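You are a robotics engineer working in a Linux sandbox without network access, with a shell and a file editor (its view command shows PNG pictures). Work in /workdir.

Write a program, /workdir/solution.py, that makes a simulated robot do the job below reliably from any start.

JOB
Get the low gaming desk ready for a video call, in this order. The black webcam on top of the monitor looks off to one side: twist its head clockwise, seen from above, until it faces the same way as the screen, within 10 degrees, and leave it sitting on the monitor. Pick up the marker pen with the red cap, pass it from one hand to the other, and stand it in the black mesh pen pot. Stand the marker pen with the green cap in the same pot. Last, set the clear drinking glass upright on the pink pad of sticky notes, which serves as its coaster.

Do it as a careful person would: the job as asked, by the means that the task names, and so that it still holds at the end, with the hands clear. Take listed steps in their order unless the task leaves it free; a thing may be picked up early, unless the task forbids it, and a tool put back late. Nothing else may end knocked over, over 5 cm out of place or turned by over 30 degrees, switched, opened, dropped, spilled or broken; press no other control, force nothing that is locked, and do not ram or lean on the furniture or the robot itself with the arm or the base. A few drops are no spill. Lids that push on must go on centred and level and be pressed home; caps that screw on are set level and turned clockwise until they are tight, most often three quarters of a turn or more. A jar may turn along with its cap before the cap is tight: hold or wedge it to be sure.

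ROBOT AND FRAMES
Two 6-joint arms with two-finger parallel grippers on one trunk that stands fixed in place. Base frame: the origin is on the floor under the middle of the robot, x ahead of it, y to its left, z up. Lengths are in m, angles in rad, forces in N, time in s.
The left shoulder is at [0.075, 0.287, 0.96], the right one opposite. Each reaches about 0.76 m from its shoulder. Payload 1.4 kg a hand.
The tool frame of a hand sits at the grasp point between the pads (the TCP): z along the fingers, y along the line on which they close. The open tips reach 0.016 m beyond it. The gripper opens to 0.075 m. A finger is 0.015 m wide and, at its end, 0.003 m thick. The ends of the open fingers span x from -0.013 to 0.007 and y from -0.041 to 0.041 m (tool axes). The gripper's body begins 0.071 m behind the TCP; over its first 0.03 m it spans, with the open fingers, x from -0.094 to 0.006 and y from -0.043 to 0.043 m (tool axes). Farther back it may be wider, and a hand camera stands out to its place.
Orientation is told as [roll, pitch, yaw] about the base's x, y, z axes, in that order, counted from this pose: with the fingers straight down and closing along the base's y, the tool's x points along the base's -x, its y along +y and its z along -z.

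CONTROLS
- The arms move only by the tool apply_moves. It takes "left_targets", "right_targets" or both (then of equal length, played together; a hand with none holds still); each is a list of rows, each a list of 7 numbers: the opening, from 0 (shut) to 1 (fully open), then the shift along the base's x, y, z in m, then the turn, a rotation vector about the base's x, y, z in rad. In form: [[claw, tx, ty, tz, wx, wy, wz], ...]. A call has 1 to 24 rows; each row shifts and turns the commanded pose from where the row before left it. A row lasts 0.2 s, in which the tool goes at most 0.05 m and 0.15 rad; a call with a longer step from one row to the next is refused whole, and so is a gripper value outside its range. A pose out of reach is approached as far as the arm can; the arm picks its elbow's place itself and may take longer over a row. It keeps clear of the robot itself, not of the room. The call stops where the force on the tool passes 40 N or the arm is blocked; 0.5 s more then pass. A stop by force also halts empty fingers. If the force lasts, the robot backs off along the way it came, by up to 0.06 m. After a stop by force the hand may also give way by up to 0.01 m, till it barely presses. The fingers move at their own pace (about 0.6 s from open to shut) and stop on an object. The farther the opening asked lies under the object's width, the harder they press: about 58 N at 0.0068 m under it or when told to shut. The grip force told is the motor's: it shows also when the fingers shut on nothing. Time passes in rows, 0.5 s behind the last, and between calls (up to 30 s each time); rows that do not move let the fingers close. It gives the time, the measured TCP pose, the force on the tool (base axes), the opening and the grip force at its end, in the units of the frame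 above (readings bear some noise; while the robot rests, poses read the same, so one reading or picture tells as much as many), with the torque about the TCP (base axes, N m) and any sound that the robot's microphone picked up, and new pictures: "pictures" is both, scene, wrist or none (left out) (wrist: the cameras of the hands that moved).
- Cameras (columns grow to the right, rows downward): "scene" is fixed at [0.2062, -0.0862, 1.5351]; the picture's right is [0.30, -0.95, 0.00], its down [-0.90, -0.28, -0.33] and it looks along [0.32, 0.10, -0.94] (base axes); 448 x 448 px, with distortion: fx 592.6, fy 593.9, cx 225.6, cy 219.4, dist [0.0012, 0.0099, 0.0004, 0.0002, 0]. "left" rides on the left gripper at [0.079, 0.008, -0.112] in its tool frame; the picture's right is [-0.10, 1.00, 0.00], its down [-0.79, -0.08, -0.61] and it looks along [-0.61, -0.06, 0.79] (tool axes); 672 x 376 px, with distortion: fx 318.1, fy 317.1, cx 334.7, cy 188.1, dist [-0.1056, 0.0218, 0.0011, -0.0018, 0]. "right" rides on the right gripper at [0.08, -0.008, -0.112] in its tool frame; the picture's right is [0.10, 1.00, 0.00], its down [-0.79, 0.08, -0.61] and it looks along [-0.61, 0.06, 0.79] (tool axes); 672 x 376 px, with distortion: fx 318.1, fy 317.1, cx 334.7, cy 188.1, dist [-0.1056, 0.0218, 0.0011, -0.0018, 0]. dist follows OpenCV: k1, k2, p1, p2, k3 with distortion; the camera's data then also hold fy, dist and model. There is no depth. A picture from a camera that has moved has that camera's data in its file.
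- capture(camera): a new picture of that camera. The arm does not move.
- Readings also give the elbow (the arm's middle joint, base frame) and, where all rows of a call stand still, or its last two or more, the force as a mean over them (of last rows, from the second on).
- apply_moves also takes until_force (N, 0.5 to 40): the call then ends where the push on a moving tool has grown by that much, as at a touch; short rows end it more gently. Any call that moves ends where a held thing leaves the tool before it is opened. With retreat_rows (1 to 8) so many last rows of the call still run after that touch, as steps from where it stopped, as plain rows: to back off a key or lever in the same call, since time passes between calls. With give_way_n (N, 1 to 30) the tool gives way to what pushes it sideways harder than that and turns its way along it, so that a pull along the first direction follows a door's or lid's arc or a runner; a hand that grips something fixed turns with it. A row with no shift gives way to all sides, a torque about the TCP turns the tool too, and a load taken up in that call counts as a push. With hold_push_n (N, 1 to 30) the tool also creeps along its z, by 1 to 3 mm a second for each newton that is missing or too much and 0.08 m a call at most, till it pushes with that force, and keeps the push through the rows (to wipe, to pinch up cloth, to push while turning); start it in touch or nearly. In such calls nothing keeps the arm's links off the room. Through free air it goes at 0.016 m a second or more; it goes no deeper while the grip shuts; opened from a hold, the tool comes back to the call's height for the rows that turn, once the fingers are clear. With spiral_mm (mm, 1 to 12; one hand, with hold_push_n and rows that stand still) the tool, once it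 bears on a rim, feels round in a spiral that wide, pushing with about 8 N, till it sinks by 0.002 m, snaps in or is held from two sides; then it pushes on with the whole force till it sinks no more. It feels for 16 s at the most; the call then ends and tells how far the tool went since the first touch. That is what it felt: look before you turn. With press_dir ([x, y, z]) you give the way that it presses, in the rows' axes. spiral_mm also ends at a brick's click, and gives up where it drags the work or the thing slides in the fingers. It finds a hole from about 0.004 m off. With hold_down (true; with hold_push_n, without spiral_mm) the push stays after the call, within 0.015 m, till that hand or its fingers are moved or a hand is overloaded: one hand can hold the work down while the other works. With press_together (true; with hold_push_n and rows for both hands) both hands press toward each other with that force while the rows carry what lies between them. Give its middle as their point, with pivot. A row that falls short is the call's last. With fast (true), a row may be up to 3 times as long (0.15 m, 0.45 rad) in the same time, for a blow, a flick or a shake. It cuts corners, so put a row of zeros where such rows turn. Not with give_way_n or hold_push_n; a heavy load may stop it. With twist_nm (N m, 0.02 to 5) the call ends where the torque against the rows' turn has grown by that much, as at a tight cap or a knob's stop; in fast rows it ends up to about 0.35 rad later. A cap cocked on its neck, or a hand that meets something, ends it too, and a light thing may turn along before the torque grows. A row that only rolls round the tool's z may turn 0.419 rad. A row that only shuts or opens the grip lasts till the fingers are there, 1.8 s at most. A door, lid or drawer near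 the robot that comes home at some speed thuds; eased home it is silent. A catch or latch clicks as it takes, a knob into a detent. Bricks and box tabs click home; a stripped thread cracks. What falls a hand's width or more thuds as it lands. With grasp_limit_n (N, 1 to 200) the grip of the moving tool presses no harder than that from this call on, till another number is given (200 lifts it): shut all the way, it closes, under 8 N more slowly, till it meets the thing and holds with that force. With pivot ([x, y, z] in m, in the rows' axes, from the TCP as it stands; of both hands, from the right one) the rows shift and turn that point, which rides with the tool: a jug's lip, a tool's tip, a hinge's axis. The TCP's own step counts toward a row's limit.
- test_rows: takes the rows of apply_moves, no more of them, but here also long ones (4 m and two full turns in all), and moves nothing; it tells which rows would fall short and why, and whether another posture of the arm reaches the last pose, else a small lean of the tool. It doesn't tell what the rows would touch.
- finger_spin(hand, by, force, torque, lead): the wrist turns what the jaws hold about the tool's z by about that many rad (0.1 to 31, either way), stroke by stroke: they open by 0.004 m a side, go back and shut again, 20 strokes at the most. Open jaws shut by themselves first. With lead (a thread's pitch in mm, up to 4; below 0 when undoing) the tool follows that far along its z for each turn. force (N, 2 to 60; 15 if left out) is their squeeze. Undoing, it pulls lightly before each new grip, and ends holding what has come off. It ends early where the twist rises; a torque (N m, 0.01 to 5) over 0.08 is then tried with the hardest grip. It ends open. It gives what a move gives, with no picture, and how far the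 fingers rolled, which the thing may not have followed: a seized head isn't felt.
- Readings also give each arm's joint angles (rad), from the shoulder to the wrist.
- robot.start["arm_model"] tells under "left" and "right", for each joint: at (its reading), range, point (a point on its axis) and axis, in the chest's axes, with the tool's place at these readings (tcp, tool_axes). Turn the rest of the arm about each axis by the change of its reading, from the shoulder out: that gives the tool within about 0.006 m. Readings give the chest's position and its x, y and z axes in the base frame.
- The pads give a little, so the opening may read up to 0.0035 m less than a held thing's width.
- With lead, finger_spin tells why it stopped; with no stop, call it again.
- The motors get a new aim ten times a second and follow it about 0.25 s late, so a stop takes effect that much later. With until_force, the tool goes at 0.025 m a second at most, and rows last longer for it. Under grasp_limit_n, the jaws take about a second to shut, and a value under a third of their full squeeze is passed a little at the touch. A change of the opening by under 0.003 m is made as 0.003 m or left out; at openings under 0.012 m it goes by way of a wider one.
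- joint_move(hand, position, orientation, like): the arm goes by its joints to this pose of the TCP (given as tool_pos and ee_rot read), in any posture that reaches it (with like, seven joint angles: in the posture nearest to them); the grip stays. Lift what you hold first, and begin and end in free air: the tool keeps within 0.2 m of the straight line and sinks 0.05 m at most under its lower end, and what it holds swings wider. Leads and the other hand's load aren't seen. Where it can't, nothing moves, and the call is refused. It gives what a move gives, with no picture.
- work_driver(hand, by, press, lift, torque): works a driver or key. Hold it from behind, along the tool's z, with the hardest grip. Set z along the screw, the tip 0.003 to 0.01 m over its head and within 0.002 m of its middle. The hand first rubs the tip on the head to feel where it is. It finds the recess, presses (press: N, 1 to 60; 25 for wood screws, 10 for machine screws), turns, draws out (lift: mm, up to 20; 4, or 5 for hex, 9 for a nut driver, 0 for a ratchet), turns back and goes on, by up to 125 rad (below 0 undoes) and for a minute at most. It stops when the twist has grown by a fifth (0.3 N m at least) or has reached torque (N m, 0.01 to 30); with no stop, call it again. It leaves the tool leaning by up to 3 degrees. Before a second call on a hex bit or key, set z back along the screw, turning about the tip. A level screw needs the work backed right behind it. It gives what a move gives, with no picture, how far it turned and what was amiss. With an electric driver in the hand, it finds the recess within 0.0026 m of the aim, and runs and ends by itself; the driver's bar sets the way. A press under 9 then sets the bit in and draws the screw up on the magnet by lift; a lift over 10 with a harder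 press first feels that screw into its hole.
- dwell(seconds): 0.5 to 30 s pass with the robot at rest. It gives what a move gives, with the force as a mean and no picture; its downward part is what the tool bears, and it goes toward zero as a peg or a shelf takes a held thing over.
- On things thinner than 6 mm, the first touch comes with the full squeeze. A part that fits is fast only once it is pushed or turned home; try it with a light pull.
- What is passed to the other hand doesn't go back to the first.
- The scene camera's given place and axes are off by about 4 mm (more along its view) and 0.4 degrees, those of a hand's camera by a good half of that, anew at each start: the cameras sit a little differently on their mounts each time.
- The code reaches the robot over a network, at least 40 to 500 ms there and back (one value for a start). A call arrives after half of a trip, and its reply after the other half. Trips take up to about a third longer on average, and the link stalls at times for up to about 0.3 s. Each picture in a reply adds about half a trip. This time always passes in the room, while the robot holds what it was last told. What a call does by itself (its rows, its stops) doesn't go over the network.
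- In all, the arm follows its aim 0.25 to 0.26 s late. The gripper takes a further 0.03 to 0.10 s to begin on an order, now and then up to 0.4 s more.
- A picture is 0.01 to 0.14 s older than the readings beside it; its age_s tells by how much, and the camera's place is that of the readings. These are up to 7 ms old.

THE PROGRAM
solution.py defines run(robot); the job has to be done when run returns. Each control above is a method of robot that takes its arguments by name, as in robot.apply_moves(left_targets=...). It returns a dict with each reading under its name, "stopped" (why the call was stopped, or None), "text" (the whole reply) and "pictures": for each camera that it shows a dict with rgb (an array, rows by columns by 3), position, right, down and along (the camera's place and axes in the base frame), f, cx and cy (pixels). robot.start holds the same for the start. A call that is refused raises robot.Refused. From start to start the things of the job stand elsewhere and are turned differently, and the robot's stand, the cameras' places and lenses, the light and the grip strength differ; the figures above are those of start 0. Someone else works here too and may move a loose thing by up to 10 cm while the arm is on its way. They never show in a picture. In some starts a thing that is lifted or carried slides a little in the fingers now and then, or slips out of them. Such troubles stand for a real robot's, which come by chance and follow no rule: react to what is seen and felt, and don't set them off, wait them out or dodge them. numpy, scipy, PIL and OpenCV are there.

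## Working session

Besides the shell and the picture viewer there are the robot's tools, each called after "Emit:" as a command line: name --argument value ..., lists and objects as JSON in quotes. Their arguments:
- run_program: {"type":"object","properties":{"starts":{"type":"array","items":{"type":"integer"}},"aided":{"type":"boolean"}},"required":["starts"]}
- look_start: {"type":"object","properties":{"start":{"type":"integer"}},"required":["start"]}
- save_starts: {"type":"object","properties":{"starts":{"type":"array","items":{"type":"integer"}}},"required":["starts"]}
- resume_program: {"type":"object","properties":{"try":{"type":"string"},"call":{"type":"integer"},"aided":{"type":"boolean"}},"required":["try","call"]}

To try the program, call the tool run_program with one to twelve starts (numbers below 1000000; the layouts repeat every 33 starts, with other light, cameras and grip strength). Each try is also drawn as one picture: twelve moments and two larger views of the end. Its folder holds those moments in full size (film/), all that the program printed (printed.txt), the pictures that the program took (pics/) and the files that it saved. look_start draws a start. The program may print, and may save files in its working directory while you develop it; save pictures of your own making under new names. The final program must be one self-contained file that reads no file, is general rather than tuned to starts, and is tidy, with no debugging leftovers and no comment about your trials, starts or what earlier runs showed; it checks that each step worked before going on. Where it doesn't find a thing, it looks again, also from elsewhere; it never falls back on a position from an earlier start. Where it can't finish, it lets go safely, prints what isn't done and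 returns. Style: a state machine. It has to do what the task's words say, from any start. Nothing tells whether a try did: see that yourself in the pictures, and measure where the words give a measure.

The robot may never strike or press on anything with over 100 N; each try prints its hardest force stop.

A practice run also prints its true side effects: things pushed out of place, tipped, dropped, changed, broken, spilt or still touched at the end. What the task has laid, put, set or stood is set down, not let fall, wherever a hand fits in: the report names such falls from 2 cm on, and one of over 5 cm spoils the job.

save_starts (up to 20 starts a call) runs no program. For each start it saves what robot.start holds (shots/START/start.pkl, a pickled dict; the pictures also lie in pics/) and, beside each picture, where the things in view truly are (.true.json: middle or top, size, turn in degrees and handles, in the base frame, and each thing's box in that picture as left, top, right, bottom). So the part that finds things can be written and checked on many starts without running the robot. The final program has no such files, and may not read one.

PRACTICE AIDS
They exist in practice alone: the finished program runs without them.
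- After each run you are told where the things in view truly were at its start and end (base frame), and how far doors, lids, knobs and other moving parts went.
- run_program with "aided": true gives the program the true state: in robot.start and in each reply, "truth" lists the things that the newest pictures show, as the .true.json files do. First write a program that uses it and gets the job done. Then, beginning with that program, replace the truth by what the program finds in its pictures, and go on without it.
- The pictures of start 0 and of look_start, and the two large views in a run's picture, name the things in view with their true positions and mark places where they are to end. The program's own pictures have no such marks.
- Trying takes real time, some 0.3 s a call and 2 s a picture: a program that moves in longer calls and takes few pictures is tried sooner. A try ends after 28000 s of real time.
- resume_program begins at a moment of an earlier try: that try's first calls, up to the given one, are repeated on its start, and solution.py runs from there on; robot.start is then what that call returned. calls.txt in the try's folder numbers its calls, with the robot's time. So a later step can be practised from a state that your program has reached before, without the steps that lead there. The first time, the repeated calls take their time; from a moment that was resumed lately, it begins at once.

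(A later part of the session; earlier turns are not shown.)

View /workdir/dev/m1.png

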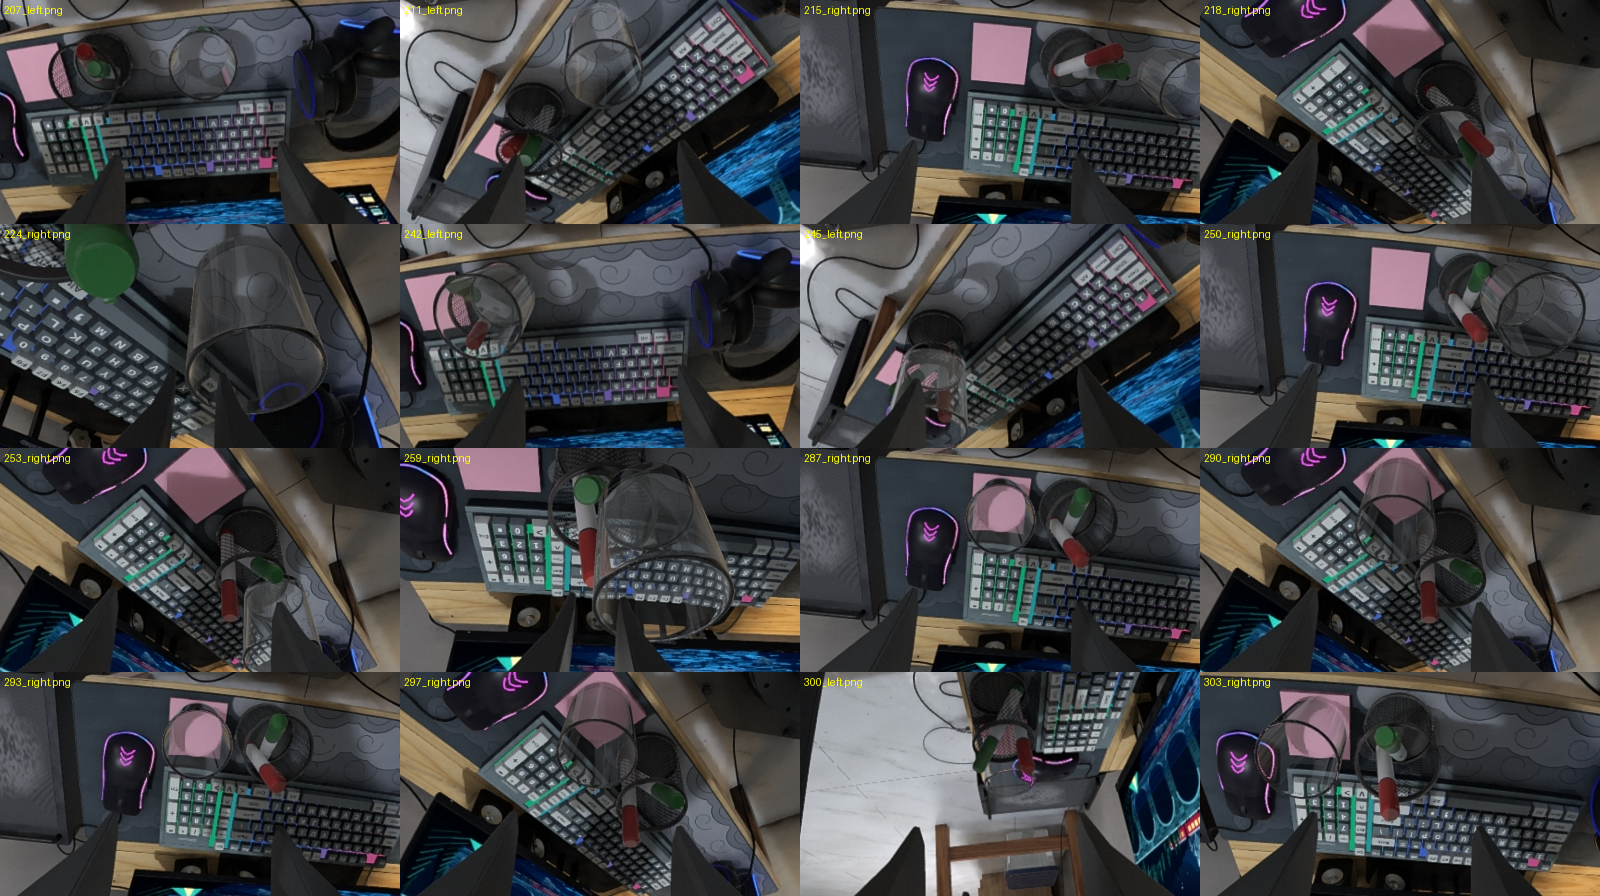

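View /workdir/dev/m2.png

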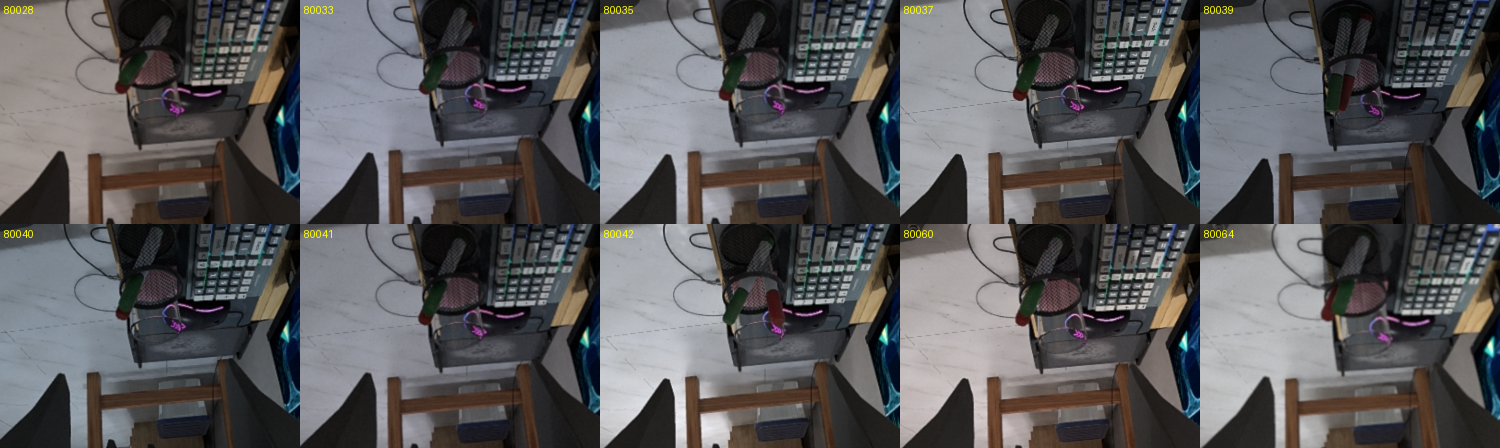

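```bash
cd /workdir; cmp solution.py runs/046_start80064/solution.py && echo same; grep -nE '^(import|from) ' solution.py; grep -nEi 'truth|open\(|pickle|dbg|debug|trial|start [0-9]|run [0-9]' solution.py; awk 'length>120' solution.py | wc -l; grep -n 'print(' solution.py; grep -nE '#' solution.py | grep -v -- '-----' | cut -c1-150
```

```text
same
8:from functools import lru_cache
10:import cv2
11:import numpy as np
12:from scipy.spatial.distance import cdist
13:from scipy.spatial.transform import Rotation
0
874:            print('The job is done.')
1390:        print('Not done:', '; '.join(step[0] for step in self.steps))
1409:            print(f'{state}: {trouble}')
19:DESK_GUESS = 0.31       # about how high a low desk is; the pictures tell it exactly
60:    STIFFNESS = np.array([80.0, 80.0, 80.0, 10.0, 10.0, 10.0])      # N m a rad
68:        self.low[2] = max(self.low[2], 0.5)     # a straighter elbow gains little reach and may snap through
76:        self.offsets = np.zeros(6)      # true minus read joint angles
77:        self.shift = np.zeros(3)        # true minus read place of the TCP, in tool axes
78:        self.mount = np.zeros(3)        # true minus told place of the camera on the hand
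79:        self.slack = np.zeros(6)        # further turn and shift of the hand in its present posture
404:# Each function rates an array of guesses against one picture: 0 for no likeness, near 1 at best.
409:GLASS_FOOT = [(0.0325, 0.08), (0.035, 0.089)]       # its edges' radius, and their depth under the rim
642:# Bodies are sets of balls: rows of x, y, z and radius.
671:BRISK, CALM, SLOW = (0.03, 0.1), (0.012, 0.07), (0.004, 0.035)      # shift and turn in a row
707:        self.load, self.load_at = 0.0, np.zeros(3)      # the weight that the hand bears, and where, in tool axes
823:# Poses of the left hand, as TCP and attitude; the right hand's are their mirror image about MIDDLE_Y.
825:CLEAR_HEIGHT = DESK_GUESS + 0.22      # a hand this high passes over all that is loose on the desk
831:DESK_LOOKS = [(0, -5, 0.24), (-45, 15, 0.19), (-90, 15, 0.17)]      # yaw, tilt and distance from the thing
832:WATCH = (-90, 35, 0.28)     # the same, for the left hand while the right one works
834:WEBCAM_LEAN = 0.05      # the webcam sits on the monitor leaning back by this much
836:PINCH_DEPTHS = (0.007, 0.002, -0.003)       # of the TCP under the glass's rim; the lesser ones gain reach
838:# Each step: what it does, its first state, and the colour of its pen.
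868:        self.passed = self.placed = False       # whether the pen has changed hands, and the glass has been set down
1315:        # The pot and the pens may hide part of the glass: a faint likeness will do if it confirms the place.
```

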